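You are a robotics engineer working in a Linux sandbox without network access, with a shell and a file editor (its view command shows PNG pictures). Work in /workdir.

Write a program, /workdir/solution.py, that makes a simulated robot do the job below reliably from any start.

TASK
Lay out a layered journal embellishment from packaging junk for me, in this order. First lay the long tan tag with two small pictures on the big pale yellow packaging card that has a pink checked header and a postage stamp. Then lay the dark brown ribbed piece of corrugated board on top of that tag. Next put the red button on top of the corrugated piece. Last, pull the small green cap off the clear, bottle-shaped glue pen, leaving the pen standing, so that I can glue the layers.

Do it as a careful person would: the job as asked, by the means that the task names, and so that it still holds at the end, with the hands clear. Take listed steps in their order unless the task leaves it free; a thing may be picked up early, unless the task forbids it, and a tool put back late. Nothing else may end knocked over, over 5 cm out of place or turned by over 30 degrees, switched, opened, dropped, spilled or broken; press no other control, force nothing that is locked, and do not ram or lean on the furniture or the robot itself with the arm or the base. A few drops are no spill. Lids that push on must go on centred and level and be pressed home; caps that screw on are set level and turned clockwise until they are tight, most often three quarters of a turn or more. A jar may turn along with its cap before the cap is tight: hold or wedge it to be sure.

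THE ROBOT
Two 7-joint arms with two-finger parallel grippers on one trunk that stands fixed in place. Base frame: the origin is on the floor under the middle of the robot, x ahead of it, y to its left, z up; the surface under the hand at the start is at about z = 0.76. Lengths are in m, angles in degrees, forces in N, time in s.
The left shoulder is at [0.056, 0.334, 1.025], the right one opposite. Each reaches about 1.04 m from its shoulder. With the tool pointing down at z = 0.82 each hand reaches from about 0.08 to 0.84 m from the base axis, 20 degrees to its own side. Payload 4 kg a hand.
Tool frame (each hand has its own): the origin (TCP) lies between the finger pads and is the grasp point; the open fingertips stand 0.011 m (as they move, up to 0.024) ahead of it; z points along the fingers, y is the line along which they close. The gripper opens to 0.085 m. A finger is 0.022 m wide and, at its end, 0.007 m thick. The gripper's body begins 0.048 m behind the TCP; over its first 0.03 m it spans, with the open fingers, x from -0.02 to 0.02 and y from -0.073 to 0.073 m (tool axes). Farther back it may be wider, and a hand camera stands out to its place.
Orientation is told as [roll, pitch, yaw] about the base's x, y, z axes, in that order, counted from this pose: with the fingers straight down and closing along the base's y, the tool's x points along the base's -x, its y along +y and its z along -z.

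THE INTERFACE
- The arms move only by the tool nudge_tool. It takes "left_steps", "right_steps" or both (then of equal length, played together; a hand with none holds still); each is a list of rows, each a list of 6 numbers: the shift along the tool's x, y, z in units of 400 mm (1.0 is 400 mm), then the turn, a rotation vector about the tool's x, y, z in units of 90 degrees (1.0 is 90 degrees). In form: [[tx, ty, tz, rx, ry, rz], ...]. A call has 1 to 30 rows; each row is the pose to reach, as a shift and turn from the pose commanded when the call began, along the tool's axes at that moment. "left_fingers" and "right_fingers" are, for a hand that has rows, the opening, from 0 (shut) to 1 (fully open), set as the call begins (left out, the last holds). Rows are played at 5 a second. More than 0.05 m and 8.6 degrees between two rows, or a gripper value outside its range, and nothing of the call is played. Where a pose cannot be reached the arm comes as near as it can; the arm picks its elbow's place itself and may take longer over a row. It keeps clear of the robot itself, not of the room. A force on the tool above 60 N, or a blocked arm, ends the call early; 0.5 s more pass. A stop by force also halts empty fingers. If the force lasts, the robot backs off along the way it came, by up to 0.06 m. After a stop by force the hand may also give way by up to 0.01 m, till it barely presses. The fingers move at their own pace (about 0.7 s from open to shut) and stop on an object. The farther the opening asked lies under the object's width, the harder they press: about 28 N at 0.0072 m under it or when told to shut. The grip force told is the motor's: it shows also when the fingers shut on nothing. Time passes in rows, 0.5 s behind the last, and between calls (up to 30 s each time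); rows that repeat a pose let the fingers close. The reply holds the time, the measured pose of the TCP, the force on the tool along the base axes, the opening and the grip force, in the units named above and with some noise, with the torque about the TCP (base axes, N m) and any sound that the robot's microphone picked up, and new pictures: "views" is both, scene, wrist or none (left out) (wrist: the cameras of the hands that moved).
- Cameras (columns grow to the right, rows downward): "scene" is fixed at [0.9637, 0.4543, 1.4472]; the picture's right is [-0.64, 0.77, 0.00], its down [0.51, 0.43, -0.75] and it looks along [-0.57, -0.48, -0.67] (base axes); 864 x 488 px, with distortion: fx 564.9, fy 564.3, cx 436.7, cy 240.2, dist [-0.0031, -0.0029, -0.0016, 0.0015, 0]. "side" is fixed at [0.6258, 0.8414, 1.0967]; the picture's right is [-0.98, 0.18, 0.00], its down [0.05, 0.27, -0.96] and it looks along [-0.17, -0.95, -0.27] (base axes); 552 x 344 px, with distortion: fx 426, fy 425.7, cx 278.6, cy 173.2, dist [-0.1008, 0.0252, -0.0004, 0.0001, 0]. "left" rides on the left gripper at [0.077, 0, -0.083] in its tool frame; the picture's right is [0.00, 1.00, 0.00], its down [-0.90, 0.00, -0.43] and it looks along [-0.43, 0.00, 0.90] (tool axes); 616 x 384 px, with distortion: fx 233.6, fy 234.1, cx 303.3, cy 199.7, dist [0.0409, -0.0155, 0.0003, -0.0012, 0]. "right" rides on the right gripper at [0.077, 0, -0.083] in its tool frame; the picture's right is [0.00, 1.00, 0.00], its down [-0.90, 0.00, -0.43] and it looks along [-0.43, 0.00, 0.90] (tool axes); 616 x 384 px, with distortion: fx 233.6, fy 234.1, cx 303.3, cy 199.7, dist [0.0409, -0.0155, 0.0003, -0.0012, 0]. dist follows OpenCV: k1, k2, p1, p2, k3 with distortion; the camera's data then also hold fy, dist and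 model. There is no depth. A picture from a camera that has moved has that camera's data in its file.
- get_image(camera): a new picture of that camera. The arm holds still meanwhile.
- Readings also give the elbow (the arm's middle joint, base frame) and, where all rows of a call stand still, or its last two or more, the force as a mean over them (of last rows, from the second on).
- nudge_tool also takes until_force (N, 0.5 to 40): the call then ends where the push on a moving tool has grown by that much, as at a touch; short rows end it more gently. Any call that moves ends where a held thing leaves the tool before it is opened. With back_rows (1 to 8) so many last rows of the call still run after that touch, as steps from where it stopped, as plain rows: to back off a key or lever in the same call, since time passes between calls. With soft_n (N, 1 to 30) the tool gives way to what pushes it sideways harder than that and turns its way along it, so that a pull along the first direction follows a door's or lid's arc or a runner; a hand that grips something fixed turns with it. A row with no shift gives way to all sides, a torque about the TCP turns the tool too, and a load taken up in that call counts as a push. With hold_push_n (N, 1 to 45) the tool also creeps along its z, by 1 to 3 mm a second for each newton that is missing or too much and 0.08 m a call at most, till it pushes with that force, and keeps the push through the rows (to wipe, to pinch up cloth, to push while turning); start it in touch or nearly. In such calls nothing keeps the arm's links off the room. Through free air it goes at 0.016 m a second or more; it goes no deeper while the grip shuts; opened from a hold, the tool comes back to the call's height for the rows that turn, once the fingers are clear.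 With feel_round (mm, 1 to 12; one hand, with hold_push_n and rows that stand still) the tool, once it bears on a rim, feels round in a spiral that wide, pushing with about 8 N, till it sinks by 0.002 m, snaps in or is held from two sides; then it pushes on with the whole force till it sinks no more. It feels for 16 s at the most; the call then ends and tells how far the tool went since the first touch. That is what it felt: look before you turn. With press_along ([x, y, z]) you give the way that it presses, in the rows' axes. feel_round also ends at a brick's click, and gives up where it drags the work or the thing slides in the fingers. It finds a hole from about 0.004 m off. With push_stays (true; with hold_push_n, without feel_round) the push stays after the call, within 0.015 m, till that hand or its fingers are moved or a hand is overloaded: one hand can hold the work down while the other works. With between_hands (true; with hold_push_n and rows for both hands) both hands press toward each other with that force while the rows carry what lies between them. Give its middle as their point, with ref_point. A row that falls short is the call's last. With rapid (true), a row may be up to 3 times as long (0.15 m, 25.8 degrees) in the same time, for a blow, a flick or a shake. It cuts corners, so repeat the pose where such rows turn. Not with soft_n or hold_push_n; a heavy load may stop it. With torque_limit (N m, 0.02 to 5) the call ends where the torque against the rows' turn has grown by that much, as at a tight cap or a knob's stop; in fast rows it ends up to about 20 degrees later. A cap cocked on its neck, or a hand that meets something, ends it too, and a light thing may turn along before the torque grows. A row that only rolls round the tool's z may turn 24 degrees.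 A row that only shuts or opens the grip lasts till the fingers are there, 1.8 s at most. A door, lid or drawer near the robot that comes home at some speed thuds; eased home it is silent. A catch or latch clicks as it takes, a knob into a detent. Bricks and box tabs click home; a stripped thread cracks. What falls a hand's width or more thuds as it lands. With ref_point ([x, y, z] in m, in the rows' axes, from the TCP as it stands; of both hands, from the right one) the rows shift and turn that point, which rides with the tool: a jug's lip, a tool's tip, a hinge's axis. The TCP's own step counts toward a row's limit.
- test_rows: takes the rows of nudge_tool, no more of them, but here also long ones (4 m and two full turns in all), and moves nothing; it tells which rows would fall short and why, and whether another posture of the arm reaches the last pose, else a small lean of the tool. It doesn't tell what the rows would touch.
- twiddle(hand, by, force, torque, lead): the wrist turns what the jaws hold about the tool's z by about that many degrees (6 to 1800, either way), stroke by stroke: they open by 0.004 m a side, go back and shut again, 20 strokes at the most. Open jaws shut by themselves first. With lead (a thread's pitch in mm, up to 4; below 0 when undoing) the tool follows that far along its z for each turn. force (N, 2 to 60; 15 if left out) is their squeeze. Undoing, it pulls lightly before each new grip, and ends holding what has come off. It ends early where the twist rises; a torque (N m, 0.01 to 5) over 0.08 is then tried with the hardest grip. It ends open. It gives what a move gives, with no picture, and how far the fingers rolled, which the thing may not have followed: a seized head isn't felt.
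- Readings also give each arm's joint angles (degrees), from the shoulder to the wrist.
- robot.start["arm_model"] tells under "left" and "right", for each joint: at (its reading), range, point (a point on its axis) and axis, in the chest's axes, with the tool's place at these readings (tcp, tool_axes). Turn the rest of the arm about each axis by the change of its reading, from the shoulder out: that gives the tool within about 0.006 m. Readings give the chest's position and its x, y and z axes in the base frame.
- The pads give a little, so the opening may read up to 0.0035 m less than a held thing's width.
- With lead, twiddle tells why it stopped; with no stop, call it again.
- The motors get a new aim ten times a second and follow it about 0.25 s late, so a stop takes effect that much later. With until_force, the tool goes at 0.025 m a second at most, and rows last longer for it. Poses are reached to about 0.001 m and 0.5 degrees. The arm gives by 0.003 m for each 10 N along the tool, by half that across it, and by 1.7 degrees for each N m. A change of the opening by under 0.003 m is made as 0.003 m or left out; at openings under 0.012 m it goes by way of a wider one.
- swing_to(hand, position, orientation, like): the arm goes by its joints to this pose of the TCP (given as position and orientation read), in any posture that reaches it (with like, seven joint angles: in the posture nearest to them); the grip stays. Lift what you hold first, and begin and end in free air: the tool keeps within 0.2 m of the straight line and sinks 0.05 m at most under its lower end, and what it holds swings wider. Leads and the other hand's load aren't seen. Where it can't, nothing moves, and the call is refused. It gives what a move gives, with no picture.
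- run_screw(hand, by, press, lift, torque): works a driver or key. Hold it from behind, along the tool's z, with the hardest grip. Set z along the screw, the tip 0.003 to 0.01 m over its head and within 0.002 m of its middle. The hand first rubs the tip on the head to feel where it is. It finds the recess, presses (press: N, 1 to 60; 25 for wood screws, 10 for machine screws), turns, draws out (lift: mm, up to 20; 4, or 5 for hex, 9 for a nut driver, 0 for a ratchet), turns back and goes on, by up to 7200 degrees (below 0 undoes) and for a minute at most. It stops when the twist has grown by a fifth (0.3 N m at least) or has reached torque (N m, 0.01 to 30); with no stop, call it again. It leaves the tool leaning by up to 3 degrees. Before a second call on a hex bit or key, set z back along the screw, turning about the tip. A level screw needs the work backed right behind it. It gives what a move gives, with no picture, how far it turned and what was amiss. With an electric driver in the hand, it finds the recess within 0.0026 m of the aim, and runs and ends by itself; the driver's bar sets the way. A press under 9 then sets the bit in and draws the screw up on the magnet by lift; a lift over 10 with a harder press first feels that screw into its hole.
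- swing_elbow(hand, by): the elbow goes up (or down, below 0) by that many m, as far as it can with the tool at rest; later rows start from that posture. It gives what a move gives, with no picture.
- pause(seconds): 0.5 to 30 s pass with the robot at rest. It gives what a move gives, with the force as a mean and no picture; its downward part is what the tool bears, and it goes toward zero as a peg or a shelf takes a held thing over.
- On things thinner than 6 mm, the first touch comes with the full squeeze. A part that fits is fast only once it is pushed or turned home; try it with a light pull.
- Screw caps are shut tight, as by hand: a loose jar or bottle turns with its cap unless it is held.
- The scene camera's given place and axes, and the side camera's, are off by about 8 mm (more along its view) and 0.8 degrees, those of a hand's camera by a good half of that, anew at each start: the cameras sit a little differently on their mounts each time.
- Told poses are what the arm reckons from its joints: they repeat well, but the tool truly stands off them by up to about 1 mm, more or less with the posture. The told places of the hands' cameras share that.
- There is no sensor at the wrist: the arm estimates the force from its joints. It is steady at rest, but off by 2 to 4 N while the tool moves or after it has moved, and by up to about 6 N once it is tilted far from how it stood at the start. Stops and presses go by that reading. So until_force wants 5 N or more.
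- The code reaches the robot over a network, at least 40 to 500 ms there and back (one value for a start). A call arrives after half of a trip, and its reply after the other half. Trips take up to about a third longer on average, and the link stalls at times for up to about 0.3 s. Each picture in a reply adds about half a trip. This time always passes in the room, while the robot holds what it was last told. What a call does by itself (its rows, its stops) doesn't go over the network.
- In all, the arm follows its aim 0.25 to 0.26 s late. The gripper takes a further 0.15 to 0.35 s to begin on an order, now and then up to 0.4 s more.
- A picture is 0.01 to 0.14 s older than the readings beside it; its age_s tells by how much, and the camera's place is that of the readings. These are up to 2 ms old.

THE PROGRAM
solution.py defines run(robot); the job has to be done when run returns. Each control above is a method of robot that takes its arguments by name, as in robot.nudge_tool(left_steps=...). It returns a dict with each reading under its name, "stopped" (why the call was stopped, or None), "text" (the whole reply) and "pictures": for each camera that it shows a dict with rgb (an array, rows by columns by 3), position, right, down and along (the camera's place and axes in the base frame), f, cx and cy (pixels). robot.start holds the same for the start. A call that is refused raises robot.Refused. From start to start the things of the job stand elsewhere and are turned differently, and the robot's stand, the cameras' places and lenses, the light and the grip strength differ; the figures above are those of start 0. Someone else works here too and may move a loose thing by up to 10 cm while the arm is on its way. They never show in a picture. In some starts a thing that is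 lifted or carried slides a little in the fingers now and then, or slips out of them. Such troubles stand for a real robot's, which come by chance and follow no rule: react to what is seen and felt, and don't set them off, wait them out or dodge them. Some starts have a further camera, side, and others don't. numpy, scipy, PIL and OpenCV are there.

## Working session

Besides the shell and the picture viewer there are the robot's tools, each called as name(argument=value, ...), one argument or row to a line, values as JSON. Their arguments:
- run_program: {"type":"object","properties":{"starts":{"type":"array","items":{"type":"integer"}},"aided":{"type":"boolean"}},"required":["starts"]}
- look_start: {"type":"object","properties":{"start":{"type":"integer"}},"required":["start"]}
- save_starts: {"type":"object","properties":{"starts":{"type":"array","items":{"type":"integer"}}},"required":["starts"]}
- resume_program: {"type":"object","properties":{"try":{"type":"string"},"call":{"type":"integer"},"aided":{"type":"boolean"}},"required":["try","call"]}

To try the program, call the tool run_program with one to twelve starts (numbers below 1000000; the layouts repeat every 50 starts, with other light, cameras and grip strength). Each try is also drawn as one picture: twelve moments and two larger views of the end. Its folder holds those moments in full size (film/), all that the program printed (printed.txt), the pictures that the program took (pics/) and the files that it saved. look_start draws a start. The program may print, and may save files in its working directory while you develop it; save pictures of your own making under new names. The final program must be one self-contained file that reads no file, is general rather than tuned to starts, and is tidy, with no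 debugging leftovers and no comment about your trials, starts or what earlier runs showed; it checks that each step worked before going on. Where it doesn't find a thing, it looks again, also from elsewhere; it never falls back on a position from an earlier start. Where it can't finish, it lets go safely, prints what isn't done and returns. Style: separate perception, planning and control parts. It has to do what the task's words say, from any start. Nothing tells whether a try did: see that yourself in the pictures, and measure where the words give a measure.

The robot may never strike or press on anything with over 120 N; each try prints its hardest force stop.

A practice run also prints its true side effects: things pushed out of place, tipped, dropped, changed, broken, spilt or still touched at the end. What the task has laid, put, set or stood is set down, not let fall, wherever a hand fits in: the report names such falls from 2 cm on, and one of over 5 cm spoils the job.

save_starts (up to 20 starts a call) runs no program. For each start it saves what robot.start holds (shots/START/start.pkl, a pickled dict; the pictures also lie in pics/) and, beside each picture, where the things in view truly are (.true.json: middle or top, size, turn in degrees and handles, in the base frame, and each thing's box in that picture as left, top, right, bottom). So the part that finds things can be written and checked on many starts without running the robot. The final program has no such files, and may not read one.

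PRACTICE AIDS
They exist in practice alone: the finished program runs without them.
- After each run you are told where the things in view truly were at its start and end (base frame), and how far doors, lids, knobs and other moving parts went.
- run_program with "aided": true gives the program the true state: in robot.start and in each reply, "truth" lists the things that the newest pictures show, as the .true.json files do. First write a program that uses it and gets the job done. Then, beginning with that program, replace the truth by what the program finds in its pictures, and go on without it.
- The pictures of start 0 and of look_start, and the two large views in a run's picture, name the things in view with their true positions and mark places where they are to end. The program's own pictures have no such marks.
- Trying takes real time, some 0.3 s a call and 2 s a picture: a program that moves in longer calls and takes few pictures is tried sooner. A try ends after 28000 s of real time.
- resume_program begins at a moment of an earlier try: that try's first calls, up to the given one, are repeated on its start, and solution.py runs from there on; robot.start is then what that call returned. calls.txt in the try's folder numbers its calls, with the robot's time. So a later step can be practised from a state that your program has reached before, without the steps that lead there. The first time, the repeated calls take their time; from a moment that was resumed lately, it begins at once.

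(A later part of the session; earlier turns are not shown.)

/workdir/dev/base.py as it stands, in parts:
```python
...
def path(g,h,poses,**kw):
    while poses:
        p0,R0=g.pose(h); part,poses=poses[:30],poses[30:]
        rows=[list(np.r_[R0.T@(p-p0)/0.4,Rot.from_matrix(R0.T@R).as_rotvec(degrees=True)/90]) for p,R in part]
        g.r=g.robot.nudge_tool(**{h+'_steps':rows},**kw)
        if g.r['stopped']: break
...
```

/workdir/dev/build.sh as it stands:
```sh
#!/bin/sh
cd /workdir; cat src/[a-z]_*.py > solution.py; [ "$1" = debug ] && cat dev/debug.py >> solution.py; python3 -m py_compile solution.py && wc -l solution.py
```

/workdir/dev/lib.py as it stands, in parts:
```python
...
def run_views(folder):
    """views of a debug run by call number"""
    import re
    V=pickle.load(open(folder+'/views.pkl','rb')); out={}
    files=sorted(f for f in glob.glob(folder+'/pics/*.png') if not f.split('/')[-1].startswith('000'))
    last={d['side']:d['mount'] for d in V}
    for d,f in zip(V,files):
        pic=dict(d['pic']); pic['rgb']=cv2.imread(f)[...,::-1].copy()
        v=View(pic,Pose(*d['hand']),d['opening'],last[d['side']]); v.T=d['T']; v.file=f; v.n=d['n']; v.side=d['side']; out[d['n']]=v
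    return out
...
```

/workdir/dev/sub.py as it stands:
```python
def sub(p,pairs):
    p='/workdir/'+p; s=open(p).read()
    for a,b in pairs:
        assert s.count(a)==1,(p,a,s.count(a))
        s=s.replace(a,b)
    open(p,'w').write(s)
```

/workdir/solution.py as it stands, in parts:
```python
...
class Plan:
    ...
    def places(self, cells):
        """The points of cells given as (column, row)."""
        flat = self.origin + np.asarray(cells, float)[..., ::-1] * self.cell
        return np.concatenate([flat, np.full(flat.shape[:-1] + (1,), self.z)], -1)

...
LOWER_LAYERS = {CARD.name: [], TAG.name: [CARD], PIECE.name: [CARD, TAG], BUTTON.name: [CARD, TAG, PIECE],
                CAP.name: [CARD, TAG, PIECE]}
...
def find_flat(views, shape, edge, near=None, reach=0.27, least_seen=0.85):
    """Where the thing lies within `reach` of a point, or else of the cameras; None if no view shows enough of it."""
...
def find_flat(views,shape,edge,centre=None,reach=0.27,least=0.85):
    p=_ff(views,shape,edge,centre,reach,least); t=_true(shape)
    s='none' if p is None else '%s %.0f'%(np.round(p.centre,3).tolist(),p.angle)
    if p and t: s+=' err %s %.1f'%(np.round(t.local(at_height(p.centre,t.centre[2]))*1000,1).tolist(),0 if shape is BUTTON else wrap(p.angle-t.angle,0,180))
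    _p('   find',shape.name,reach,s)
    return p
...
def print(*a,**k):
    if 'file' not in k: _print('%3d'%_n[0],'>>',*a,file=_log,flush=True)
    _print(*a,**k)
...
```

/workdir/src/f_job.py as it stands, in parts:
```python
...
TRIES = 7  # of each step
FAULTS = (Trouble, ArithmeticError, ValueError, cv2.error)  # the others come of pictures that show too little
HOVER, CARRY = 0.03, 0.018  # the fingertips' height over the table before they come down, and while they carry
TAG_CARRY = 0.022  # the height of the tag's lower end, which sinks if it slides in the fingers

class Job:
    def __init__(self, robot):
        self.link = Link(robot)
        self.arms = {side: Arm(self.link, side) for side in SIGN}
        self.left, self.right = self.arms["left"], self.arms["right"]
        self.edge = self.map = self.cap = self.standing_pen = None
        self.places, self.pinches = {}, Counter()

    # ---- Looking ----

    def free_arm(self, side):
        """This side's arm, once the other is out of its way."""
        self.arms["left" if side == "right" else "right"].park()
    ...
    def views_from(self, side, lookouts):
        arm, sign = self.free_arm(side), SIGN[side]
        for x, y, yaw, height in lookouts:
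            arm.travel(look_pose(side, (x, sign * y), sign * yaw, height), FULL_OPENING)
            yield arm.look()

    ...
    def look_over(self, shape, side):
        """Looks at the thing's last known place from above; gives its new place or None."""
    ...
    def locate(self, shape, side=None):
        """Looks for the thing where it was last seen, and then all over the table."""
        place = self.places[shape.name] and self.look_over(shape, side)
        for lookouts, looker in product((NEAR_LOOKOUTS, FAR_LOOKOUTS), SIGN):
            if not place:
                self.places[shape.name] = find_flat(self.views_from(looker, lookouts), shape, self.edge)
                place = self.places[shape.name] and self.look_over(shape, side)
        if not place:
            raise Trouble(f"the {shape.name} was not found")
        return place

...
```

```bash
cd /workdir; python3 - <<'P'
import sys; sys.path.insert(0,'dev')
from sub import sub
sub('src/f_job.py',[
('''FAULTS = (Trouble, ArithmeticError, ValueError, cv2.error)  # the others come of pictures that show too little
''','''FAULTS = (Trouble, ArithmeticError, ValueError, cv2.error)  # all but the first come of pictures that show too little
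'''),
('''class Job:
    def __init__(self, robot):
''','''class Job:
    """The steps of the job, and what has been learnt about the table so far."""

    def __init__(self, robot):
'''),
('''        self.edge = self.map = self.cap = self.standing_pen = None
        self.places, self.pinches = {}, Counter()
''','''        self.edge = self.map = None
        self.places = dict.fromkeys(LOWER_LAYERS)  # of the things that lie on the table, by name, as last known
        self.pinches = Counter()  # how often each has been pinched
        self.cap = None  # the cap's middle while it is on the pen
        self.standing_pen = None  # while the right hand is at the pen: a view of it before it was touched
'''),
('''            if not place:
                self.places[shape.name] = find_flat(self.views_from(looker, lookouts), shape, self.edge)
                place = self.places[shape.name] and self.look_over(shape, side)
''','''            found = not place and find_flat(self.views_from(looker, lookouts), shape, self.edge)
            if found:
                self.places[shape.name] = found
                place = self.look_over(shape, side)
'''),
])
P
dev/build.sh; awk 'length>120' solution.py; grep -nE "truth|open\(|pickle|debug|start [0-9]|trial run|TODO" solution.py; grep -n "print(" solution.py; python3 - <<'P'
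import tokenize
for t in tokenize.generate_tokens(open('/workdir/solution.py').readline):
    if t.type==tokenize.COMMENT and '====' not in t.string: print(t.start[0],t.string)
P
cp solution.py /tmp/solution_final1.py; md5sum solution.py
```

```text
1557 solution.py
903:def in_the_open(cap, pen):
1497:            elif in_the_open(cap, self.cap):
1437:            print("The glue pen may not be standing as it did.")
1535:                print(f"Trouble: {trouble}.")
1555:            print(f"Done: {steps.pop(0)[0]}.")
1557:        print(f"Stopped: {trouble}. Not done: {'; '.join(step[0] for step in steps)}.")
19 # Geometry
29 # of the TCP; angles are roll, pitch and yaw
74 # Perception: cameras
239 # Perception: things
280 # A flat thing: its outline about its middle (anticlockwise), the patches in it that have other colours, its thickness,
281 # the test for its colour, how much its face must show that colour and its surroundings must not, and the turns to try.
285 # of the yellow part
294 # once it is on the table, standing or lying
297 # the height is that of its middle while it is on the pen
298 # radii from base to tip
556 # Planning
560 # the reaches are from shoulder to wrist
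561 # of the hand about the vertical, either way from the middle of the last joint's range
610 # ---- Sliding the tag: it is too thin to pinch off the table, so it is pushed till one end stands over the edge. ----
612 # `course` holds the tag's x, y and the direction of the push, step by step; `to_follow` counts the strokes after this.
614 # The side pushed, how far the fingers are behind the tag's middle, their opening, the turn per metre, the most steps.
621 # Where there is no room beside the tag the fingers press on its face, which it follows only in part.
623 # The room kept round the tag, how far in from the table's edge the fingers stay, and the pushes to choose from.
627 # along the table's edge; farther in, the fingers would drag papers that hardly show
628 # aside of the tag's axis, and in from its end
765 # ---- Holding the tag by its faces: the right hand points along it and a little down, one finger above the other. ----
810 # ---- Pinching the piece and the button from above. ----
812 # The opening to come down with, the thing's width between the fingers, the opening asked to hold it,
813 # how much narrower it gets per length along its x axis, and how far off its middle it may be taken.
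858 # How far a layer's middle may be from that of the one under it, along and across.
860 # times the leeway, a layer is still well borne
867 # ---- The pen: the right hand holds its body from one side and the left hand takes the cap from above the other. ----
869 # The fingertips' corner away from the camera, in the tool frame.
898 # ---- A fallen cap is brought into the open, turned to lie along the right hand, and tilted up onto its base. ----
931 # Control
936 # from this height of the TCP on, the fingers clear the pen
937 # the right hand on its way to grip the tag
969 # near the true yaw, to tell in which turn the told one is meant
1070 # a stop higher up may be a false one: it counts once it repeats
1077 # The job
1080 # Places over the table for the left hand's camera (x, y, yaw, height); the right hand's are their mirror images.
1084 # of each step
1085 # all but the first come of pictures that show too little
1086 # the fingertips' height over the table before they come down, and while they carry
1087 # the height of the tag's lower end, which sinks if it slides in the fingers
1098 # of the things that lie on the table, by name, as last known
1099 # how often each has been pinched
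1100 # the cap's middle while it is on the pen
1101 # while the right hand is at the pen: a view of it before it was touched
1103 # ---- Looking ----
1196 # ---- The tag ----
1291 # ---- The piece and the button ----
1367 # ---- The pen ----
1425 # the pen has come up with its cap
1439 # ---- The cap ----
1491 # now from straight above
1503 # ---- The whole ----
1a6ff9db62938250d8ad9e7936f698fb  solution.py
```

run_program(
  starts=[30,31,32,33,34,35,36,37,38,39],
  aided=false,
)

```text
start 30: the program ran to its end; ended at 557 s after 250 calls; force stops 0; side effects: none; picture: runs/048_start30/film.png
truly, at the start (base frame, m): finished kraft tag middle [0.58, -0.153, 0.761], turned -93.0 degrees; cream hang card with a checked header middle [0.777, 0.095, 0.762], turned -85.0 degrees; piece of inked corrugated board middle [0.472, 0.042, 0.761], turned 143.0 degrees; red button middle [0.579, 0.03, 0.761], turned 16.0 degrees; glue pen middle [0.836, -0.018, 0.818], turned -116.0 degrees; strip of white gauze middle [0.695, -0.33, 0.761], its own corners [[0.673, -0.26, 0.761], [0.681, -0.405, 0.76], [0.717, -0.402, 0.76], [0.707, -0.256, 0.762]], 96% lying open; blue button middle [0.565, 0.22, 0.761], turned -90.0 degrees; rose-gold stapler middle [0.779, -0.111, 0.774], turned 13.0 degrees; staple magazine middle [0.777, -0.1, 0.774], turned to -0.0 degrees (shut 0.0, open 4.0); strip of peeled liner middle [0.8, -0.23, 0.76], turned -90.0 degrees; stapler arm middle [0.78, -0.078, 0.774], turned to -0.0 degrees (shut 0.0, open 7.0); short white slip of paper middle [0.65, -0.5, 0.76], its own corners [[0.641, -0.489, 0.76], [0.658, -0.511, 0.76], [0.662, -0.508, 0.76], [0.662, -0.508, 0.76]], 100% lying open; cap of the glue pen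 middle [0.835, -0.019, 0.871], turned -116.0 degrees; brown kraft card middle [0.81, -0.089, 0.76], turned -56.0 degrees
truly, at the end (base frame, m): finished kraft tag middle [0.769, 0.104, 0.763], turned -10.0 degrees; cream hang card with a checked header middle [0.778, 0.104, 0.762], turned -85.0 degrees; piece of inked corrugated board middle [0.76, 0.101, 0.764], turned 91.0 degrees; red button middle [0.764, 0.107, 0.767], turned 34.0 degrees; glue pen middle [0.836, -0.017, 0.817], turned -116.0 degrees; short white slip of paper middle [0.65, -0.5, 0.76], its own corners [[0.641, -0.489, 0.76], [0.658, -0.511, 0.76], [0.662, -0.508, 0.76], [0.662, -0.508, 0.76]], 100% lying open; blue button middle [0.565, 0.22, 0.761], turned -90.0 degrees; barcode flap of the game carton middle [0.739, 0.302, 0.771], turned to -0.7 degrees (shut -5.0, open 150.0); blank manila tag middle [0.76, 0.5, 0.76], turned -84.0 degrees; long white offcut middle [0.774, 0.386, 0.76], turned -89.0 degrees
truly, parts that move: staple magazine turns from 0 (shut) to 4 (open) degrees: -0 at the start, -0 to -0 on the way, -0 at the end; stapler arm turns from 0 (shut) to 7 (open) degrees: -0 at the start, -0 to -0 on the way, -0 at the end; barcode flap of the game carton turns from -5 (shut) to 150 (open) degrees: -0 at the start, -0.7 to -0 on the way, -0.7 at the end; punch lever turns from 0 (shut) to 22 (open) degrees: -0 at the start, -0 to -0 on the way, -0 at the end; blue side tab of the game carton turns from -5 (shut) to 150 (open) degrees: -0 at the start, -0.3 to -0 on the way, -0.3 at the end; narrow dust flap of the white box turns from 155 (shut) to 0 (open) degrees: -0 at the start, -0 to -0 on the way, -0 at the end
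Done: looking over the table.
Trouble: the tag is no longer where it was.
Done: laying the tag on the card.
Trouble: the left hand fell short: stopped in row 4 (left hand): the held thing left the tool; the commanded pose is now the measured one.
Trouble: the left hand fell short: stopped in row 4 (left hand): the held thing left the tool; the commanded pose is now the measured one.
Done: laying the corrugated piece on the tag.
Done: putting the red button on the piece.
Done: pulling the cap off the glue pen.
Done: setting the cap down.
Done: checking the layers and clearing the hands.

start 31: the program ran to its end; ended at 362 s after 180 calls; force stops 0; side effects: none; picture: runs/048_start31/film.png
truly, at the start (base frame, m): finished kraft tag middle [0.507, -0.174, 0.761], turned 7.0 degrees; cream hang card with a checked header middle [0.727, 0.195, 0.762], turned -85.0 degrees; piece of inked corrugated board middle [0.479, 0.207, 0.761], turned 45.0 degrees; red button middle [0.372, -0.083, 0.761], turned 139.0 degrees; glue pen middle [0.786, 0.082, 0.818], turned -116.0 degrees; strip of white gauze middle [0.645, -0.23, 0.761], its own corners [[0.623, -0.16, 0.761], [0.631, -0.305, 0.76], [0.667, -0.303, 0.76], [0.657, -0.156, 0.762]], 96% lying open; strip of peeled liner middle [0.75, -0.13, 0.76], turned -90.0 degrees; short white slip of paper middle [0.6, -0.4, 0.76], its own corners [[0.591, -0.389, 0.76], [0.607, -0.411, 0.76], [0.612, -0.408, 0.76], [0.612, -0.408, 0.76]], 100% lying open; rose-gold stapler middle [0.729, -0.011, 0.774], turned 13.0 degrees; staple magazine middle [0.727, 0.0, 0.774], turned to -0.0 degrees (shut 0.0, open 4.0); blue button middle [0.515, 0.32, 0.761], turned -90.0 degrees; stapler arm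 middle [0.73, 0.022, 0.774], turned to -0.0 degrees (shut 0.0, open 7.0); punch lever middle [0.805, -0.32, 0.81], turned to -0.0 degrees (shut 0.0, open 22.0); cap of the glue pen middle [0.785, 0.081, 0.871], turned -116.0 degrees; one-hole punch middle [0.79, -0.32, 0.78], turned -90.0 degrees; brown kraft card middle [0.76, 0.011, 0.76], turned -56.0 degrees
truly, at the end (base frame, m): finished kraft tag middle [0.731, 0.196, 0.764], turned 6.0 degrees; cream hang card with a checked header middle [0.727, 0.195, 0.762], turned -85.0 degrees; piece of inked corrugated board middle [0.724, 0.192, 0.764], turned 109.0 degrees; red button middle [0.726, 0.198, 0.767], turned 160.0 degrees; glue pen middle [0.786, 0.082, 0.818], turned -116.0 degrees; blue button middle [0.515, 0.32, 0.761], turned -90.0 degrees; short white slip of paper middle [0.6, -0.4, 0.76], its own corners [[0.591, -0.389, 0.76], [0.607, -0.411, 0.76], [0.612, -0.408, 0.76], [0.612, -0.408, 0.76]], 100% lying open; barcode flap of the game carton middle [0.689, 0.402, 0.771], turned to -0.6 degrees (shut -5.0, open 150.0); strip of white gauze middle [0.645, -0.23, 0.761], its own corners [[0.623, -0.16, 0.761], [0.631, -0.305, 0.76], [0.667, -0.303, 0.76], [0.657, -0.156, 0.762]], 96% lying open; long white offcut middle [0.724, 0.486, 0.76], turned -89.0 degrees; blue side tab of the game carton middle [0.717, 0.319, 0.771], turned to -0.2 degrees (shut -5.0, open 150.0); blank manila tag middle [0.71, 0.6, 0.76], turned -84.0 degrees
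truly, parts that move: staple magazine turns from 0 (shut) to 4 (open) degrees: -0 at the start, -0 to -0 on the way, -0 at the end; stapler arm turns from 0 (shut) to 7 (open) degrees: -0 at the start, -0 to -0 on the way, -0 at the end; punch lever turns from 0 (shut) to 22 (open) degrees: -0 at the start, -0 to -0 on the way, -0 at the end; barcode flap of the game carton turns from -5 (shut) to 150 (open) degrees: -0 at the start, -0.6 to -0 on the way, -0.6 at the end; blue side tab of the game carton turns from -5 (shut) to 150 (open) degrees: -0 at the start, -0.2 to -0 on the way, -0.2 at the end; narrow dust flap of the white box turns from 155 (shut) to 0 (open) degrees: -0 at the start, -0 to -0 on the way, -0 at the end
Done: looking over the table.
Done: laying the tag on the card.
Done: laying the corrugated piece on the tag.
Done: putting the red button on the piece.
Done: pulling the cap off the glue pen.
Done: setting the cap down.
Done: checking the layers and clearing the hands.

start 32: the program ran to its end; ended at 470 s after 190 calls; force stops 0; side effects: none; picture: runs/048_start32/film.png
truly, at the start (base frame, m): finished kraft tag middle [0.469, -0.365, 0.761], turned 175.0 degrees; cream hang card with a checked header middle [0.727, 0.145, 0.762], turned -85.0 degrees; piece of inked corrugated board middle [0.452, 0.146, 0.761], turned 118.0 degrees; red button middle [0.485, -0.031, 0.761], turned 122.0 degrees; glue pen middle [0.786, 0.032, 0.818], turned -116.0 degrees; blue button middle [0.515, 0.27, 0.761], turned -90.0 degrees; strip of white gauze middle [0.645, -0.28, 0.761], its own corners [[0.623, -0.21, 0.761], [0.631, -0.355, 0.76], [0.667, -0.353, 0.76], [0.657, -0.206, 0.762]], 96% lying open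; short white slip of paper middle [0.6, -0.45, 0.76], its own corners [[0.591, -0.439, 0.76], [0.607, -0.461, 0.76], [0.612, -0.458, 0.76], [0.612, -0.458, 0.76]], 100% lying open; cap of the glue pen middle [0.785, 0.031, 0.871], turned -116.0 degrees; blue side tab of the game carton middle [0.717, 0.269, 0.772], turned to -0.0 degrees (shut -5.0, open 150.0); plain white card middle [0.753, 0.157, 0.76], turned -97.0 degrees; stapler arm middle [0.73, -0.028, 0.774], turned to -0.0 degrees (shut 0.0, open 7.0); strip of peeled liner middle [0.75, -0.18, 0.76], turned -90.0 degrees; staple magazine middle [0.727, -0.05, 0.774], turned to -0.0 degrees (shut 0.0, open 4.0); punch lever middle [0.805, -0.37, 0.81], turned to -0.0 degrees (shut 0.0, open 22.0); barcode flap of the game carton middle [0.689, 0.352, 0.772], turned to -0.0 degrees (shut -5.0, open 150.0)
truly, at the end (base frame, m): finished kraft tag middle [0.711, 0.147, 0.762], turned -173.0 degrees; cream hang card with a checked header middle [0.727, 0.145, 0.762], turned -85.0 degrees; piece of inked corrugated board middle [0.715, 0.14, 0.764], turned 109.0 degrees; red button middle [0.718, 0.143, 0.767], turned 126.0 degrees; glue pen middle [0.786, 0.032, 0.818], turned -116.0 degrees; short white slip of paper middle [0.6, -0.45, 0.76], its own corners [[0.591, -0.439, 0.76], [0.607, -0.461, 0.76], [0.612, -0.458, 0.76], [0.612, -0.458, 0.76]], 100% lying open; blue button middle [0.515, 0.27, 0.761], turned -90.0 degrees; strip of white gauze middle [0.645, -0.28, 0.761], its own corners [[0.623, -0.21, 0.761], [0.631, -0.355, 0.76], [0.667, -0.353, 0.76], [0.657, -0.206, 0.762]], 96% lying open; barcode flap of the game carton middle [0.689, 0.352, 0.771], turned to -0.6 degrees (shut -5.0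, open 150.0); long white offcut middle [0.724, 0.436, 0.76], turned -89.0 degrees; blank manila tag middle [0.71, 0.55, 0.76], turned -84.0 degrees; blue side tab of the game carton middle [0.717, 0.269, 0.771], turned to -0.3 degrees (shut -5.0, open 150.0)
truly, parts that move: blue side tab of the game carton turns from -5 (shut) to 150 (open) degrees: -0 at the start, -0.3 to -0 on the way, -0.3 at the end; stapler arm turns from 0 (shut) to 7 (open) degrees: -0 at the start, -0 to -0 on the way, -0 at the end; staple magazine turns from 0 (shut) to 4 (open) degrees: -0 at the start, -0 to -0 on the way, -0 at the end; punch lever turns from 0 (shut) to 22 (open) degrees: -0 at the start, -0 to -0 on the way, -0 at the end; barcode flap of the game carton turns from -5 (shut) to 150 (open) degrees: -0 at the start, -0.6 to -0 on the way, -0.6 at the end; narrow dust flap of the white box turns from 155 (shut) to 0 (open) degrees: -0 at the start, -0 to -0 on the way, -0 at the end
Done: looking over the table.
Done: laying the tag on the card.
Done: laying the corrugated piece on the tag.
Trouble: the red button is no longer where it was.
Done: putting the red button on the piece.
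Done: pulling the cap off the glue pen.
Done: setting the cap down.
Done: checking the layers and clearing the hands.

start 33: the program ran to its end; ended at 356 s after 176 calls; force stops 0; side effects: none; picture: runs/048_start33/film.png
truly, at the start (base frame, m): finished kraft tag middle [0.426, -0.165, 0.761], turned -19.0 degrees; cream hang card with a checked header middle [0.677, 0.145, 0.762], turned -85.0 degrees; piece of inked corrugated board middle [0.352, 0.259, 0.761], turned -19.0 degrees; red button middle [0.531, 0.167, 0.761], turned 114.0 degrees; glue pen middle [0.736, 0.032, 0.818], turned -116.0 degrees; blue button middle [0.465, 0.27, 0.761], turned -90.0 degrees; cap of the glue pen middle [0.735, 0.031, 0.871], turned -116.0 degrees; rose-gold stapler middle [0.679, -0.061, 0.774], turned 13.0 degrees; staple magazine middle [0.677, -0.05, 0.774], turned to -0.0 degrees (shut 0.0, open 4.0); stapler arm middle [0.68, -0.028, 0.774], turned to -0.0 degrees (shut 0.0, open 7.0); barcode flap of the game carton middle [0.639, 0.352, 0.772], turned to -0.0 degrees (shut -5.0, open 150.0); strip of white gauze middle [0.595, -0.28, 0.761], its own corners [[0.573, -0.21, 0.761], [0.581, -0.355, 0.76], [0.617, -0.353, 0.76], [0.607, -0.206, 0.762]], 96% lying open; blue side tab of the game carton middle [0.667, 0.269, 0.772], turned to -0.0 degrees (shut -5.0, open 150.0); strip of peeled liner middle [0.7, -0.18, 0.76], turned -90.0 degrees; brown kraft card middle [0.71, -0.039, 0.76], turned -56.0 degrees; long white offcut middle [0.674, 0.436, 0.76], turned -89.0 degrees
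truly, at the end (base frame, m): finished kraft tag middle [0.667, 0.145, 0.763], turned 8.0 degrees; cream hang card with a checked header middle [0.678, 0.146, 0.762], turned -85.0 degrees; piece of inked corrugated board middle [0.663, 0.151, 0.764], turned -69.0 degrees; red button middle [0.66, 0.144, 0.767], turned 144.0 degrees; glue pen middle [0.736, 0.032, 0.818], turned -116.0 degrees; short white slip of paper middle [0.55, -0.45, 0.76], its own corners [[0.541, -0.439, 0.76], [0.557, -0.461, 0.76], [0.562, -0.458, 0.76], [0.562, -0.458, 0.76]], 100% lying open; blue button middle [0.465, 0.27, 0.761], turned -90.0 degrees; barcode flap of the game carton middle [0.639, 0.352, 0.771], turned to -0.6 degrees (shut -5.0, open 150.0); long white offcut middle [0.674, 0.436, 0.76], turned -89.0 degrees; blank manila tag middle [0.66, 0.55, 0.76], turned -84.0 degrees; blue side tab of the game carton middle [0.667, 0.269, 0.771], turned to -0.3 degrees (shut -5.0, open 150.0); punch lever middle [0.755, -0.37, 0.81], turned to -0.0 degrees (shut 0.0, open 22.0); one-hole punch middle [0.74, -0.37, 0.78], turned -90.0 degrees
truly, parts that move: staple magazine turns from 0 (shut) to 4 (open) degrees: -0 at the start, -0 to -0 on the way, -0 at the end; stapler arm turns from 0 (shut) to 7 (open) degrees: -0 at the start, -0 to -0 on the way, -0 at the end; barcode flap of the game carton turns from -5 (shut) to 150 (open) degrees: -0 at the start, -0.6 to -0 on the way, -0.6 at the end; blue side tab of the game carton turns from -5 (shut) to 150 (open) degrees: -0 at the start, -0.3 to -0 on the way, -0.3 at the end; punch lever turns from 0 (shut) to 22 (open) degrees: -0 at the start, -0 to -0 on the way, -0 at the end; narrow dust flap of the white box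 turns from 155 (shut) to 0 (open) degrees: -0 at the start, -0 to -0 on the way, -0 at the end
Done: looking over the table.
Done: laying the tag on the card.
Done: laying the corrugated piece on the tag.
Done: putting the red button on the piece.
Done: pulling the cap off the glue pen.
Done: setting the cap down.
Done: checking the layers and clearing the hands.

start 34: the program ran to its end; ended at 401 s after 189 calls; force stops 0; side effects: none; picture: runs/048_start34/film.png
truly, at the start (base frame, m): finished kraft tag middle [0.49, -0.133, 0.761], turned 169.0 degrees; cream hang card with a checked header middle [0.727, 0.145, 0.762], turned -85.0 degrees; piece of inked corrugated board middle [0.521, 0.205, 0.761], turned 10.0 degrees; red button middle [0.384, -0.056, 0.761], turned 25.0 degrees; glue pen middle [0.786, 0.032, 0.818], turned -116.0 degrees; blue button middle [0.515, 0.27, 0.761], turned -90.0 degrees; barcode flap of the game carton middle [0.689, 0.352, 0.772], turned to -0.0 degrees (shut -5.0, open 150.0); blue side tab of the game carton middle [0.717, 0.269, 0.772], turned to -0.0 degrees (shut -5.0, open 150.0); plain white card middle [0.753, 0.157, 0.76], turned -97.0 degrees; strip of white gauze middle [0.645, -0.28, 0.761], its own corners [[0.623, -0.21, 0.761], [0.631, -0.355, 0.76], [0.667, -0.353, 0.76], [0.657, -0.206, 0.762]], 96% lying open; cap of the glue pen middle [0.785, 0.031, 0.871], turned -116.0 degrees; long white offcut middle [0.724, 0.436, 0.76], turned -89.0 degrees; rose-gold stapler middle [0.729, -0.061, 0.774], turned 13.0 degrees; staple magazine middle [0.727, -0.05, 0.774], turned to -0.0 degrees (shut 0.0, open 4.0)
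truly, at the end (base frame, m): finished kraft tag middle [0.709, 0.146, 0.762], turned -174.0 degrees; cream hang card with a checked header middle [0.727, 0.145, 0.762], turned -85.0 degrees; piece of inked corrugated board middle [0.71, 0.139, 0.764], turned 108.0 degrees; red button middle [0.712, 0.143, 0.767], turned 22.0 degrees; glue pen middle [0.786, 0.032, 0.818], turned -116.0 degrees; short white slip of paper middle [0.6, -0.45, 0.76], its own corners [[0.591, -0.439, 0.76], [0.607, -0.461, 0.76], [0.612, -0.458, 0.76], [0.612, -0.458, 0.76]], 100% lying open; blue button middle [0.515, 0.27, 0.761], turned -90.0 degrees; barcode flap of the game carton middle [0.689, 0.352, 0.771], turned to -0.6 degrees (shut -5.0, open 150.0); long white offcut middle [0.724, 0.436, 0.76], turned -89.0 degrees; blank manila tag middle [0.71, 0.55, 0.76], turned -84.0 degrees; blue side tab of the game carton middle [0.717, 0.269, 0.771], turned to -0.3 degrees (shut -5.0, open 150.0)
truly, parts that move: barcode flap of the game carton turns from -5 (shut) to 150 (open) degrees: -0 at the start, -0.6 to -0 on the way, -0.6 at the end; blue side tab of the game carton turns from -5 (shut) to 150 (open) degrees: -0 at the start, -0.3 to -0 on the way, -0.3 at the end; staple magazine turns from 0 (shut) to 4 (open) degrees: -0 at the start, -0 to -0 on the way, -0 at the end; punch lever turns from 0 (shut) to 22 (open) degrees: -0 at the start, -0 to -0 on the way, -0 at the end; stapler arm turns from 0 (shut) to 7 (open) degrees: -0 at the start, -0 to -0 on the way, -0 at the end
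Done: looking over the table.
Done: laying the tag on the card.
Done: laying the corrugated piece on the tag.
Trouble: the left hand fell short: stopped in row 5 (left hand): the held thing left the tool; the commanded pose is now the measured one.
Done: putting the red button on the piece.
Done: pulling the cap off the glue pen.
Done: setting the cap down.
Done: checking the layers and clearing the hands.

start 35: the program ran to its end; ended at 399 s after 193 calls; force stops 0; side effects: none; picture: runs/048_start35/film.png
truly, at the start (base frame, m): finished kraft tag middle [0.559, -0.061, 0.761], turned 100.0 degrees; cream hang card with a checked header middle [0.727, 0.095, 0.762], turned -85.0 degrees; piece of inked corrugated board middle [0.439, -0.045, 0.761], turned 12.0 degrees; red button middle [0.49, 0.031, 0.761], turned 2.0 degrees; glue pen middle [0.786, -0.018, 0.818], turned -116.0 degrees; blue button middle [0.515, 0.22, 0.761], turned -90.0 degrees; strip of white gauze middle [0.645, -0.33, 0.761], its own corners [[0.623, -0.26, 0.761], [0.631, -0.405, 0.76], [0.667, -0.403, 0.76], [0.657, -0.256, 0.762]], 96% lying open; blue side tab of the game carton middle [0.717, 0.219, 0.772], turned to -0.0 degrees (shut -5.0, open 150.0)
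truly, at the end (base frame, m): finished kraft tag middle [0.71, 0.097, 0.762], turned -174.0 degrees; cream hang card with a checked header middle [0.727, 0.095, 0.762], turned -85.0 degrees; piece of inked corrugated board middle [0.715, 0.09, 0.764], turned 110.0 degrees; red button middle [0.718, 0.095, 0.767], turned 68.0 degrees; glue pen middle [0.787, -0.018, 0.818], turned -116.0 degrees; short white slip of paper middle [0.6, -0.5, 0.76], its own corners [[0.591, -0.489, 0.76], [0.607, -0.511, 0.76], [0.612, -0.508, 0.76], [0.612, -0.508, 0.76]], 100% lying open; blue button middle [0.515, 0.22, 0.761], turned -90.0 degrees; barcode flap of the game carton middle [0.689, 0.302, 0.771], turned to -0.6 degrees (shut -5.0, open 150.0); blank manila tag middle [0.71, 0.5, 0.76], turned -84.0 degrees; long white offcut middle [0.724, 0.386, 0.76], turned -89.0 degrees; punch lever middle [0.805, -0.42, 0.81], turned to -0.0 degrees (shut 0.0, open 22.0); blue side tab of the game carton middle [0.717, 0.219, 0.771], turned to -0.2 degrees (shut -5.0, open 150.0)
truly, parts that move: blue side tab of the game carton turns from -5 (shut) to 150 (open) degrees: -0 at the start, -0.2 to -0 on the way, -0.2 at the end; punch lever turns from 0 (shut) to 22 (open) degrees: -0 at the start, -0 to -0 on the way, -0 at the end; barcode flap of the game carton turns from -5 (shut) to 150 (open) degrees: -0 at the start, -0.6 to -0 on the way, -0.6 at the end; staple magazine turns from 0 (shut) to 4 (open) degrees: -0 at the start, -0 to -0 on the way, -0 at the end; stapler arm turns from 0 (shut) to 7 (open) degrees: -0 at the start, -0 to -0 on the way, -0 at the end; narrow dust flap of the white box turns from 155 (shut) to 0 (open) degrees: -0 at the start, -0 to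 -0 on the way, -0 at the end
Done: looking over the table.
Done: laying the tag on the card.
Done: laying the corrugated piece on the tag.
Done: putting the red button on the piece.
Done: pulling the cap off the glue pen.
Done: setting the cap down.
Done: checking the layers and clearing the hands.

start 36: the program ran to its end; ended at 392 s after 187 calls; force stops 0; side effects: none; picture: runs/048_start36/film.png
truly, at the start (base frame, m): finished kraft tag middle [0.519, -0.08, 0.761], turned 70.0 degrees; cream hang card with a checked header middle [0.727, 0.145, 0.762], turned -85.0 degrees; piece of inked corrugated board middle [0.49, 0.083, 0.761], turned -55.0 degrees; red button middle [0.529, -0.209, 0.761], turned 55.0 degrees; glue pen middle [0.786, 0.032, 0.818], turned -116.0 degrees; strip of white gauze middle [0.645, -0.28, 0.761], its own corners [[0.623, -0.21, 0.761], [0.631, -0.355, 0.76], [0.667, -0.353, 0.76], [0.657, -0.206, 0.762]], 96% lying open; blue button middle [0.515, 0.27, 0.761], turned -90.0 degrees; rose-gold stapler middle [0.729, -0.061, 0.774], turned 13.0 degrees; staple magazine middle [0.727, -0.05, 0.774], turned to -0.0 degrees (shut 0.0, open 4.0); strip of peeled liner middle [0.75, -0.18, 0.76], turned -90.0 degrees; stapler arm middle [0.73, -0.028, 0.774], turned to -0.0 degrees (shut 0.0, open 7.0); cap of the glue pen middle [0.785, 0.031, 0.871], turned -116.0 degrees; brown kraft card middle [0.76, -0.039, 0.76], turned -56.0 degrees; short white slip of paper middle [0.6, -0.45, 0.76], its own corners [[0.591, -0.439, 0.76], [0.607, -0.461, 0.76], [0.612, -0.458, 0.76], [0.612, -0.458, 0.76]], 100% lying open; pale yellow card middle [0.822, -0.128, 0.76], turned -96.0 degrees; punch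 lever middle [0.805, -0.37, 0.81], turned to -0.0 degrees (shut 0.0, open 22.0)
truly, at the end (base frame, m): finished kraft tag middle [0.712, 0.147, 0.762], turned -173.0 degrees; cream hang card with a checked header middle [0.727, 0.145, 0.762], turned -85.0 degrees; piece of inked corrugated board middle [0.718, 0.151, 0.764], turned -71.0 degrees; red button middle [0.716, 0.145, 0.767], turned 41.0 degrees; glue pen middle [0.786, 0.032, 0.818], turned -116.0 degrees; short white slip of paper middle [0.6, -0.45, 0.76], its own corners [[0.591, -0.439, 0.76], [0.607, -0.461, 0.76], [0.612, -0.458, 0.76], [0.612, -0.458, 0.76]], 100% lying open; blue button middle [0.515, 0.27, 0.761], turned -90.0 degrees; strip of white gauze middle [0.645, -0.28, 0.761], its own corners [[0.623, -0.21, 0.761], [0.631, -0.355, 0.76], [0.667, -0.353, 0.76], [0.657, -0.206, 0.762]], 96% lying open; barcode flap of the game carton middle [0.689, 0.352, 0.771], turned to -0.6 degrees (shut -5.0, open 150.0); long white offcut middle [0.724, 0.436, 0.76], turned -89.0 degrees; blank manila tag middle [0.71, 0.55, 0.76], turned -84.0 degrees; blue side tab of the game carton middle [0.717, 0.269, 0.771], turned to -0.3 degrees (shut -5.0, open 150.0)
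truly, parts that move: staple magazine turns from 0 (shut) to 4 (open) degrees: -0 at the start, -0 to -0 on the way, -0 at the end; stapler arm turns from 0 (shut) to 7 (open) degrees: -0 at the start, -0 to -0 on the way, -0 at the end; punch lever turns from 0 (shut) to 22 (open) degrees: -0 at the start, -0 to -0 on the way, -0 at the end; blue side tab of the game carton turns from -5 (shut) to 150 (open) degrees: -0 at the start, -0.3 to -0 on the way, -0.3 at the end; barcode flap of the game carton turns from -5 (shut) to 150 (open) degrees: -0 at the start, -0.6 to -0 on the way, -0.6 at the end; narrow dust flap of the white box turns from 155 (shut) to 0 (open) degrees: -0 at the start, -0 to -0 on the way, -0 at the end
Done: looking over the table.
Done: laying the tag on the card.
Done: laying the corrugated piece on the tag.
Done: putting the red button on the piece.
Done: pulling the cap off the glue pen.
Done: setting the cap down.
Done: checking the layers and clearing the hands.

start 37: the program ran to its end; ended at 344 s after 175 calls; force stops 0; side effects: none; picture: runs/048_start37/film.png
truly, at the start (base frame, m): finished kraft tag middle [0.372, -0.026, 0.761], turned -62.0 degrees; cream hang card with a checked header middle [0.677, 0.195, 0.762], turned -85.0 degrees; piece of inked corrugated board middle [0.409, 0.148, 0.761], turned -21.0 degrees; red button middle [0.513, 0.065, 0.761], turned -60.0 degrees; glue pen middle [0.736, 0.082, 0.818], turned -116.0 degrees; blue button middle [0.465, 0.32, 0.761], turned -90.0 degrees; barcode flap of the game carton middle [0.639, 0.402, 0.772], turned to -0.0 degrees (shut -5.0, open 150.0); blue side tab of the game carton middle [0.666, 0.319, 0.772], turned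 to -0.0 degrees (shut -5.0, open 150.0); long white offcut middle [0.674, 0.486, 0.76], turned -89.0 degrees; plain white card middle [0.703, 0.208, 0.76], turned -97.0 degrees; flattened game carton middle [0.774, 0.388, 0.77], turned -90.0 degrees; strip of white gauze middle [0.595, -0.23, 0.761], its own corners [[0.573, -0.16, 0.761], [0.581, -0.305, 0.76], [0.617, -0.302, 0.76], [0.607, -0.156, 0.762]], 96% lying open; blank manila tag middle [0.66, 0.6, 0.76], turned -84.0 degrees; windmill postage stamp middle [0.753, 0.227, 0.763], turned -86.0 degrees; rose-gold stapler middle [0.679, -0.011, 0.774], turned 13.0 degrees; staple magazine middle [0.677, 0.0, 0.774], turned to -0.0 degrees (shut 0.0, open 4.0)
truly, at the end (base frame, m): finished kraft tag middle [0.666, 0.193, 0.763], turned 7.0 degrees; cream hang card with a checked header middle [0.677, 0.196, 0.762], turned -85.0 degrees; piece of inked corrugated board middle [0.661, 0.2, 0.764], turned -71.0 degrees; red button middle [0.659, 0.195, 0.767], turned -23.0 degrees; glue pen middle [0.736, 0.083, 0.818], turned -116.0 degrees; blue button middle [0.465, 0.32, 0.761], turned -90.0 degrees; short white slip of paper middle [0.55, -0.4, 0.76], its own corners [[0.541, -0.389, 0.76], [0.558, -0.411, 0.76], [0.562, -0.408, 0.76], [0.562, -0.408, 0.76]], 100% lying open; barcode flap of the game carton middle [0.639, 0.402, 0.771], turned to -0.5 degrees (shut -5.0, open 150.0); long white offcut middle [0.674, 0.486, 0.76], turned -89.0 degrees; blue side tab of the game carton middle [0.666, 0.319, 0.771], turned to -0.2 degrees (shut -5.0, open 150.0); strip of white gauze middle [0.595, -0.23, 0.761], its own corners [[0.573, -0.16, 0.761], [0.581, -0.305, 0.76], [0.617, -0.302, 0.76], [0.607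, -0.156, 0.762]], 96% lying open; blank manila tag middle [0.66, 0.6, 0.76], turned -84.0 degrees; punch lever middle [0.755, -0.32, 0.81], turned to -0.0 degrees (shut 0.0, open 22.0); one-hole punch middle [0.74, -0.32, 0.78], turned -90.0 degrees; flattened game carton middle [0.774, 0.388, 0.77], turned -90.0 degrees; plain white card middle [0.703, 0.208, 0.76], turned -97.0 degrees
truly, parts that move: barcode flap of the game carton turns from -5 (shut) to 150 (open) degrees: -0 at the start, -0.5 to -0 on the way, -0.5 at the end; blue side tab of the game carton turns from -5 (shut) to 150 (open) degrees: -0 at the start, -0.2 to -0 on the way, -0.2 at the end; staple magazine turns from 0 (shut) to 4 (open) degrees: -0 at the start, -0 to -0 on the way, -0 at the end; punch lever turns from 0 (shut) to 22 (open) degrees: -0 at the start, -0 to -0 on the way, -0 at the end; stapler arm turns from 0 (shut) to 7 (open) degrees: -0 at the start, -0 to -0 on the way, -0 at the end; narrow dust flap of the white box turns from 155 (shut) to 0 (open) degrees: -0 at the start, -0 to -0 on the way, -0 at the end
Done: looking over the table.
Done: laying the tag on the card.
Done: laying the corrugated piece on the tag.
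Done: putting the red button on the piece.
Done: pulling the cap off the glue pen.
Done: setting the cap down.
Done: checking the layers and clearing the hands.

start 38: the program ran to its end; ended at 355 s after 180 calls; force stops 0; side effects: none; picture: runs/048_start38/film.png
truly, at the start (base frame, m): finished kraft tag middle [0.472, -0.293, 0.761], turned -140.0 degrees; cream hang card with a checked header middle [0.677, 0.195, 0.762], turned -85.0 degrees; piece of inked corrugated board middle [0.337, 0.128, 0.761], turned 0.0 degrees; red button middle [0.494, -0.073, 0.761], turned -13.0 degrees; glue pen middle [0.736, 0.082, 0.818], turned -116.0 degrees; strip of white gauze middle [0.595, -0.23, 0.761], its own corners [[0.573, -0.16, 0.761], [0.581, -0.305, 0.76], [0.617, -0.303, 0.76], [0.607, -0.156, 0.762]], 96% lying open; short white slip of paper middle [0.55, -0.4, 0.76], its own corners [[0.541, -0.389, 0.76], [0.557, -0.411, 0.76], [0.562, -0.408, 0.76], [0.562, -0.408, 0.76]], 100% lying open; blue button middle [0.465, 0.32, 0.761], turned -90.0 degrees; cap of the glue pen middle [0.735, 0.081, 0.871], turned -116.0 degrees; punch lever middle [0.755, -0.32, 0.81], turned to -0.0 degrees (shut 0.0, open 22.0); strip of peeled liner middle [0.7, -0.13, 0.76], turned -90.0 degrees; one-hole punch middle [0.74, -0.32, 0.78], turned -90.0 degrees; stapler arm middle [0.68, 0.022, 0.774], turned to -0.0 degrees (shut 0.0, open 7.0); plain white card middle [0.703, 0.207, 0.76], turned -97.0 degrees; staple magazine middle [0.677, 0.0, 0.774], turned to -0.0 degrees (shut 0.0, open 4.0); blue side tab of the game carton middle [0.667, 0.319, 0.772], turned to -0.0 degrees (shut -5.0, open 150.0)
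truly, at the end (base frame, m): finished kraft tag middle [0.667, 0.194, 0.763], turned -3.0 degrees; cream hang card with a checked header middle [0.677, 0.195, 0.762], turned -85.0 degrees; piece of inked corrugated board middle [0.661, 0.191, 0.764], turned 100.0 degrees; red button middle [0.662, 0.196, 0.767], turned 28.0 degrees; glue pen middle [0.736, 0.081, 0.818], turned -116.0 degrees; blue button middle [0.465, 0.32, 0.761], turned -90.0 degrees; short white slip of paper middle [0.55, -0.4, 0.76], its own corners [[0.541, -0.389, 0.76], [0.557, -0.411, 0.76], [0.562, -0.408, 0.76], [0.562, -0.408, 0.76]], 100% lying open; barcode flap of the game carton middle [0.639, 0.402, 0.771], turned to -0.5 degrees (shut -5.0, open 150.0); long white offcut middle [0.674, 0.486, 0.76], turned -89.0 degrees; blue side tab of the game carton middle [0.667, 0.319, 0.771], turned to -0.2 degrees (shut -5.0, open 150.0); strip of white gauze middle [0.595, -0.23, 0.761], its own corners [[0.573, -0.16, 0.761], [0.581, -0.305, 0.76], [0.617, -0.303, 0.76], [0.607, -0.156, 0.762]], 96% lying open; blank manila tag middle [0.66, 0.6, 0.76], turned -84.0 degrees; punch lever middle [0.755, -0.32, 0.81], turned to -0.0 degrees (shut 0.0, open 22.0); one-hole punch middle [0.74, -0.32, 0.78], turned -90.0 degrees; flattened game carton middle [0.775, 0.388, 0.77], turned -90.0 degrees; plain white card middle [0.703, 0.207, 0.76], turned -97.0 degrees
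truly, parts that move: punch lever turns from 0 (shut) to 22 (open) degrees: -0 at the start, -0 to -0 on the way, -0 at the end; stapler arm turns from 0 (shut) to 7 (open) degrees: -0 at the start, -0 to -0 on the way, -0 at the end; staple magazine turns from 0 (shut) to 4 (open) degrees: -0 at the start, -0 to -0 on the way, -0 at the end; blue side tab of the game carton turns from -5 (shut) to 150 (open) degrees: -0 at the start, -0.2 to -0 on the way, -0.2 at the end; barcode flap of the game carton turns from -5 (shut) to 150 (open) degrees: -0 at the start, -0.5 to -0 on the way, -0.5 at the end; narrow dust flap of the white box turns from 155 (shut) to 0 (open) degrees: -0 at the start, -0 to -0 on the way, -0 at the end
Done: looking over the table.
Done: laying the tag on the card.
Done: laying the corrugated piece on the tag.
Done: putting the red button on the piece.
Done: pulling the cap off the glue pen.
Done: setting the cap down.
Done: checking the layers and clearing the hands.

start 39: the program ran to its end; ended at 383 s after 180 calls; force stops 0; side effects: none; picture: runs/048_start39/film.png
truly, at the start (base frame, m): finished kraft tag middle [0.492, -0.092, 0.761], turned 105.0 degrees; cream hang card with a checked header middle [0.777, 0.195, 0.762], turned -85.0 degrees; piece of inked corrugated board middle [0.616, 0.23, 0.761], turned 147.0 degrees; red button middle [0.604, -0.083, 0.761], turned 3.0 degrees; glue pen middle [0.836, 0.082, 0.818], turned -116.0 degrees; blue button middle [0.565, 0.32, 0.761], turned -90.0 degrees; strip of white gauze middle [0.695, -0.23, 0.761], its own corners [[0.673, -0.16, 0.761], [0.681, -0.305, 0.76], [0.717, -0.303, 0.76], [0.707, -0.157, 0.762]], 96% lying open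; blue side tab of the game carton middle [0.767, 0.319, 0.772], turned to -0.0 degrees (shut -5.0, open 150.0); barcode flap of the game carton middle [0.739, 0.402, 0.772], turned to -0.0 degrees (shut -5.0, open 150.0); cap of the glue pen middle [0.835, 0.081, 0.871], turned -116.0 degrees; plain white card middle [0.803, 0.207, 0.76], turned -97.0 degrees
truly, at the end (base frame, m): finished kraft tag middle [0.76, 0.197, 0.762], turned -174.0 degrees; cream hang card with a checked header middle [0.777, 0.195, 0.762], turned -85.0 degrees; piece of inked corrugated board middle [0.763, 0.186, 0.764], turned 107.0 degrees; red button middle [0.762, 0.192, 0.767], turned 126.0 degrees; glue pen middle [0.836, 0.083, 0.818], turned -116.0 degrees; blue button middle [0.565, 0.32, 0.761], turned -90.0 degrees; short white slip of paper middle [0.65, -0.4, 0.76], its own corners [[0.641, -0.389, 0.76], [0.657, -0.411, 0.76], [0.662, -0.408, 0.76], [0.662, -0.408, 0.76]], 100% lying open; barcode flap of the game carton middle [0.739, 0.402, 0.771], turned to -0.6 degrees (shut -5.0, open 150.0); long white offcut middle [0.774, 0.486, 0.76], turned -89.0 degrees; blue side tab of the game carton middle [0.766, 0.319, 0.771], turned to -0.3 degrees (shut -5.0, open 150.0)
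truly, parts that move: blue side tab of the game carton turns from -5 (shut) to 150 (open) degrees: -0 at the start, -0.3 to -0 on the way, -0.3 at the end; barcode flap of the game carton turns from -5 (shut) to 150 (open) degrees: -0 at the start, -0.6 to -0 on the way, -0.6 at the end; punch lever turns from 0 (shut) to 22 (open) degrees: -0 at the start, -0 to -0 on the way, -0 at the end; staple magazine turns from 0 (shut) to 4 (open) degrees: -0 at the start, -0 to -0 on the way, -0 at the end; stapler arm turns from 0 (shut) to 7 (open) degrees: -0 at the start, -0 to -0 on the way, -0 at the end; narrow dust flap of the white box turns from 155 (shut) to 0 (open) degrees: -0 at the start, -0 to -0 on the way, -0 at the end
Done: looking over the table.
Done: laying the tag on the card.
Trouble: the left hand was stopped: stopped in row 5 (left hand): the held thing left the tool; the commanded pose is now the measured one.
Done: laying the corrugated piece on the tag.
Done: putting the red button on the piece.
Done: pulling the cap off the glue pen.
Done: setting the cap down.
Done: checking the layers and clearing the hands.
```

```bash
cd /workdir; ls runs/048_start30/film | tail -4; ls runs/048_start30/pics | tail -8; cat > dev/ends.py <<'P'
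import sys,glob,cv2,json,numpy as np
rows=[]
for d in sorted(glob.glob('/workdir/runs/%s_start*'%sys.argv[1])):
    f=sorted(glob.glob(d+'/film/*'))
    f=[x for x in f if x.endswith(('png','jpg')) and 'scene' in x] or f
    sc=cv2.imread(f[-1]); P=sorted(glob.glob(d+'/pics/*.png'))
    h,w=sc.shape[:2]; a=cv2.resize(sc[int(h*.48):int(h*.98),int(w*.42):int(w*.84)],(300,200),interpolation=cv2.INTER_CUBIC)
    top=cv2.imread(P[-1]); b=cv2.resize(top[10:250,125:485],(300,200),interpolation=cv2.INTER_AREA)
    im=np.hstack([a,b]); cv2.putText(im,d.split('start')[-1],(4,18),0,0.6,(0,0,0),2); rows.append(im)
while len(rows)%2: rows.append(rows[0]*0)
cv2.imwrite('/tmp/o.png',np.vstack([np.hstack(rows[i:i+2]) for i in range(0,len(rows),2)]))
P
python3 dev/ends.py 048
```

```text
08_307s.png
09_392s.png
10_460s.png
11_557s.png
284_left.json
284_left.png
285_left.json
285_left.png
286_left.json
286_left.png
287_left.json
287_left.png
```

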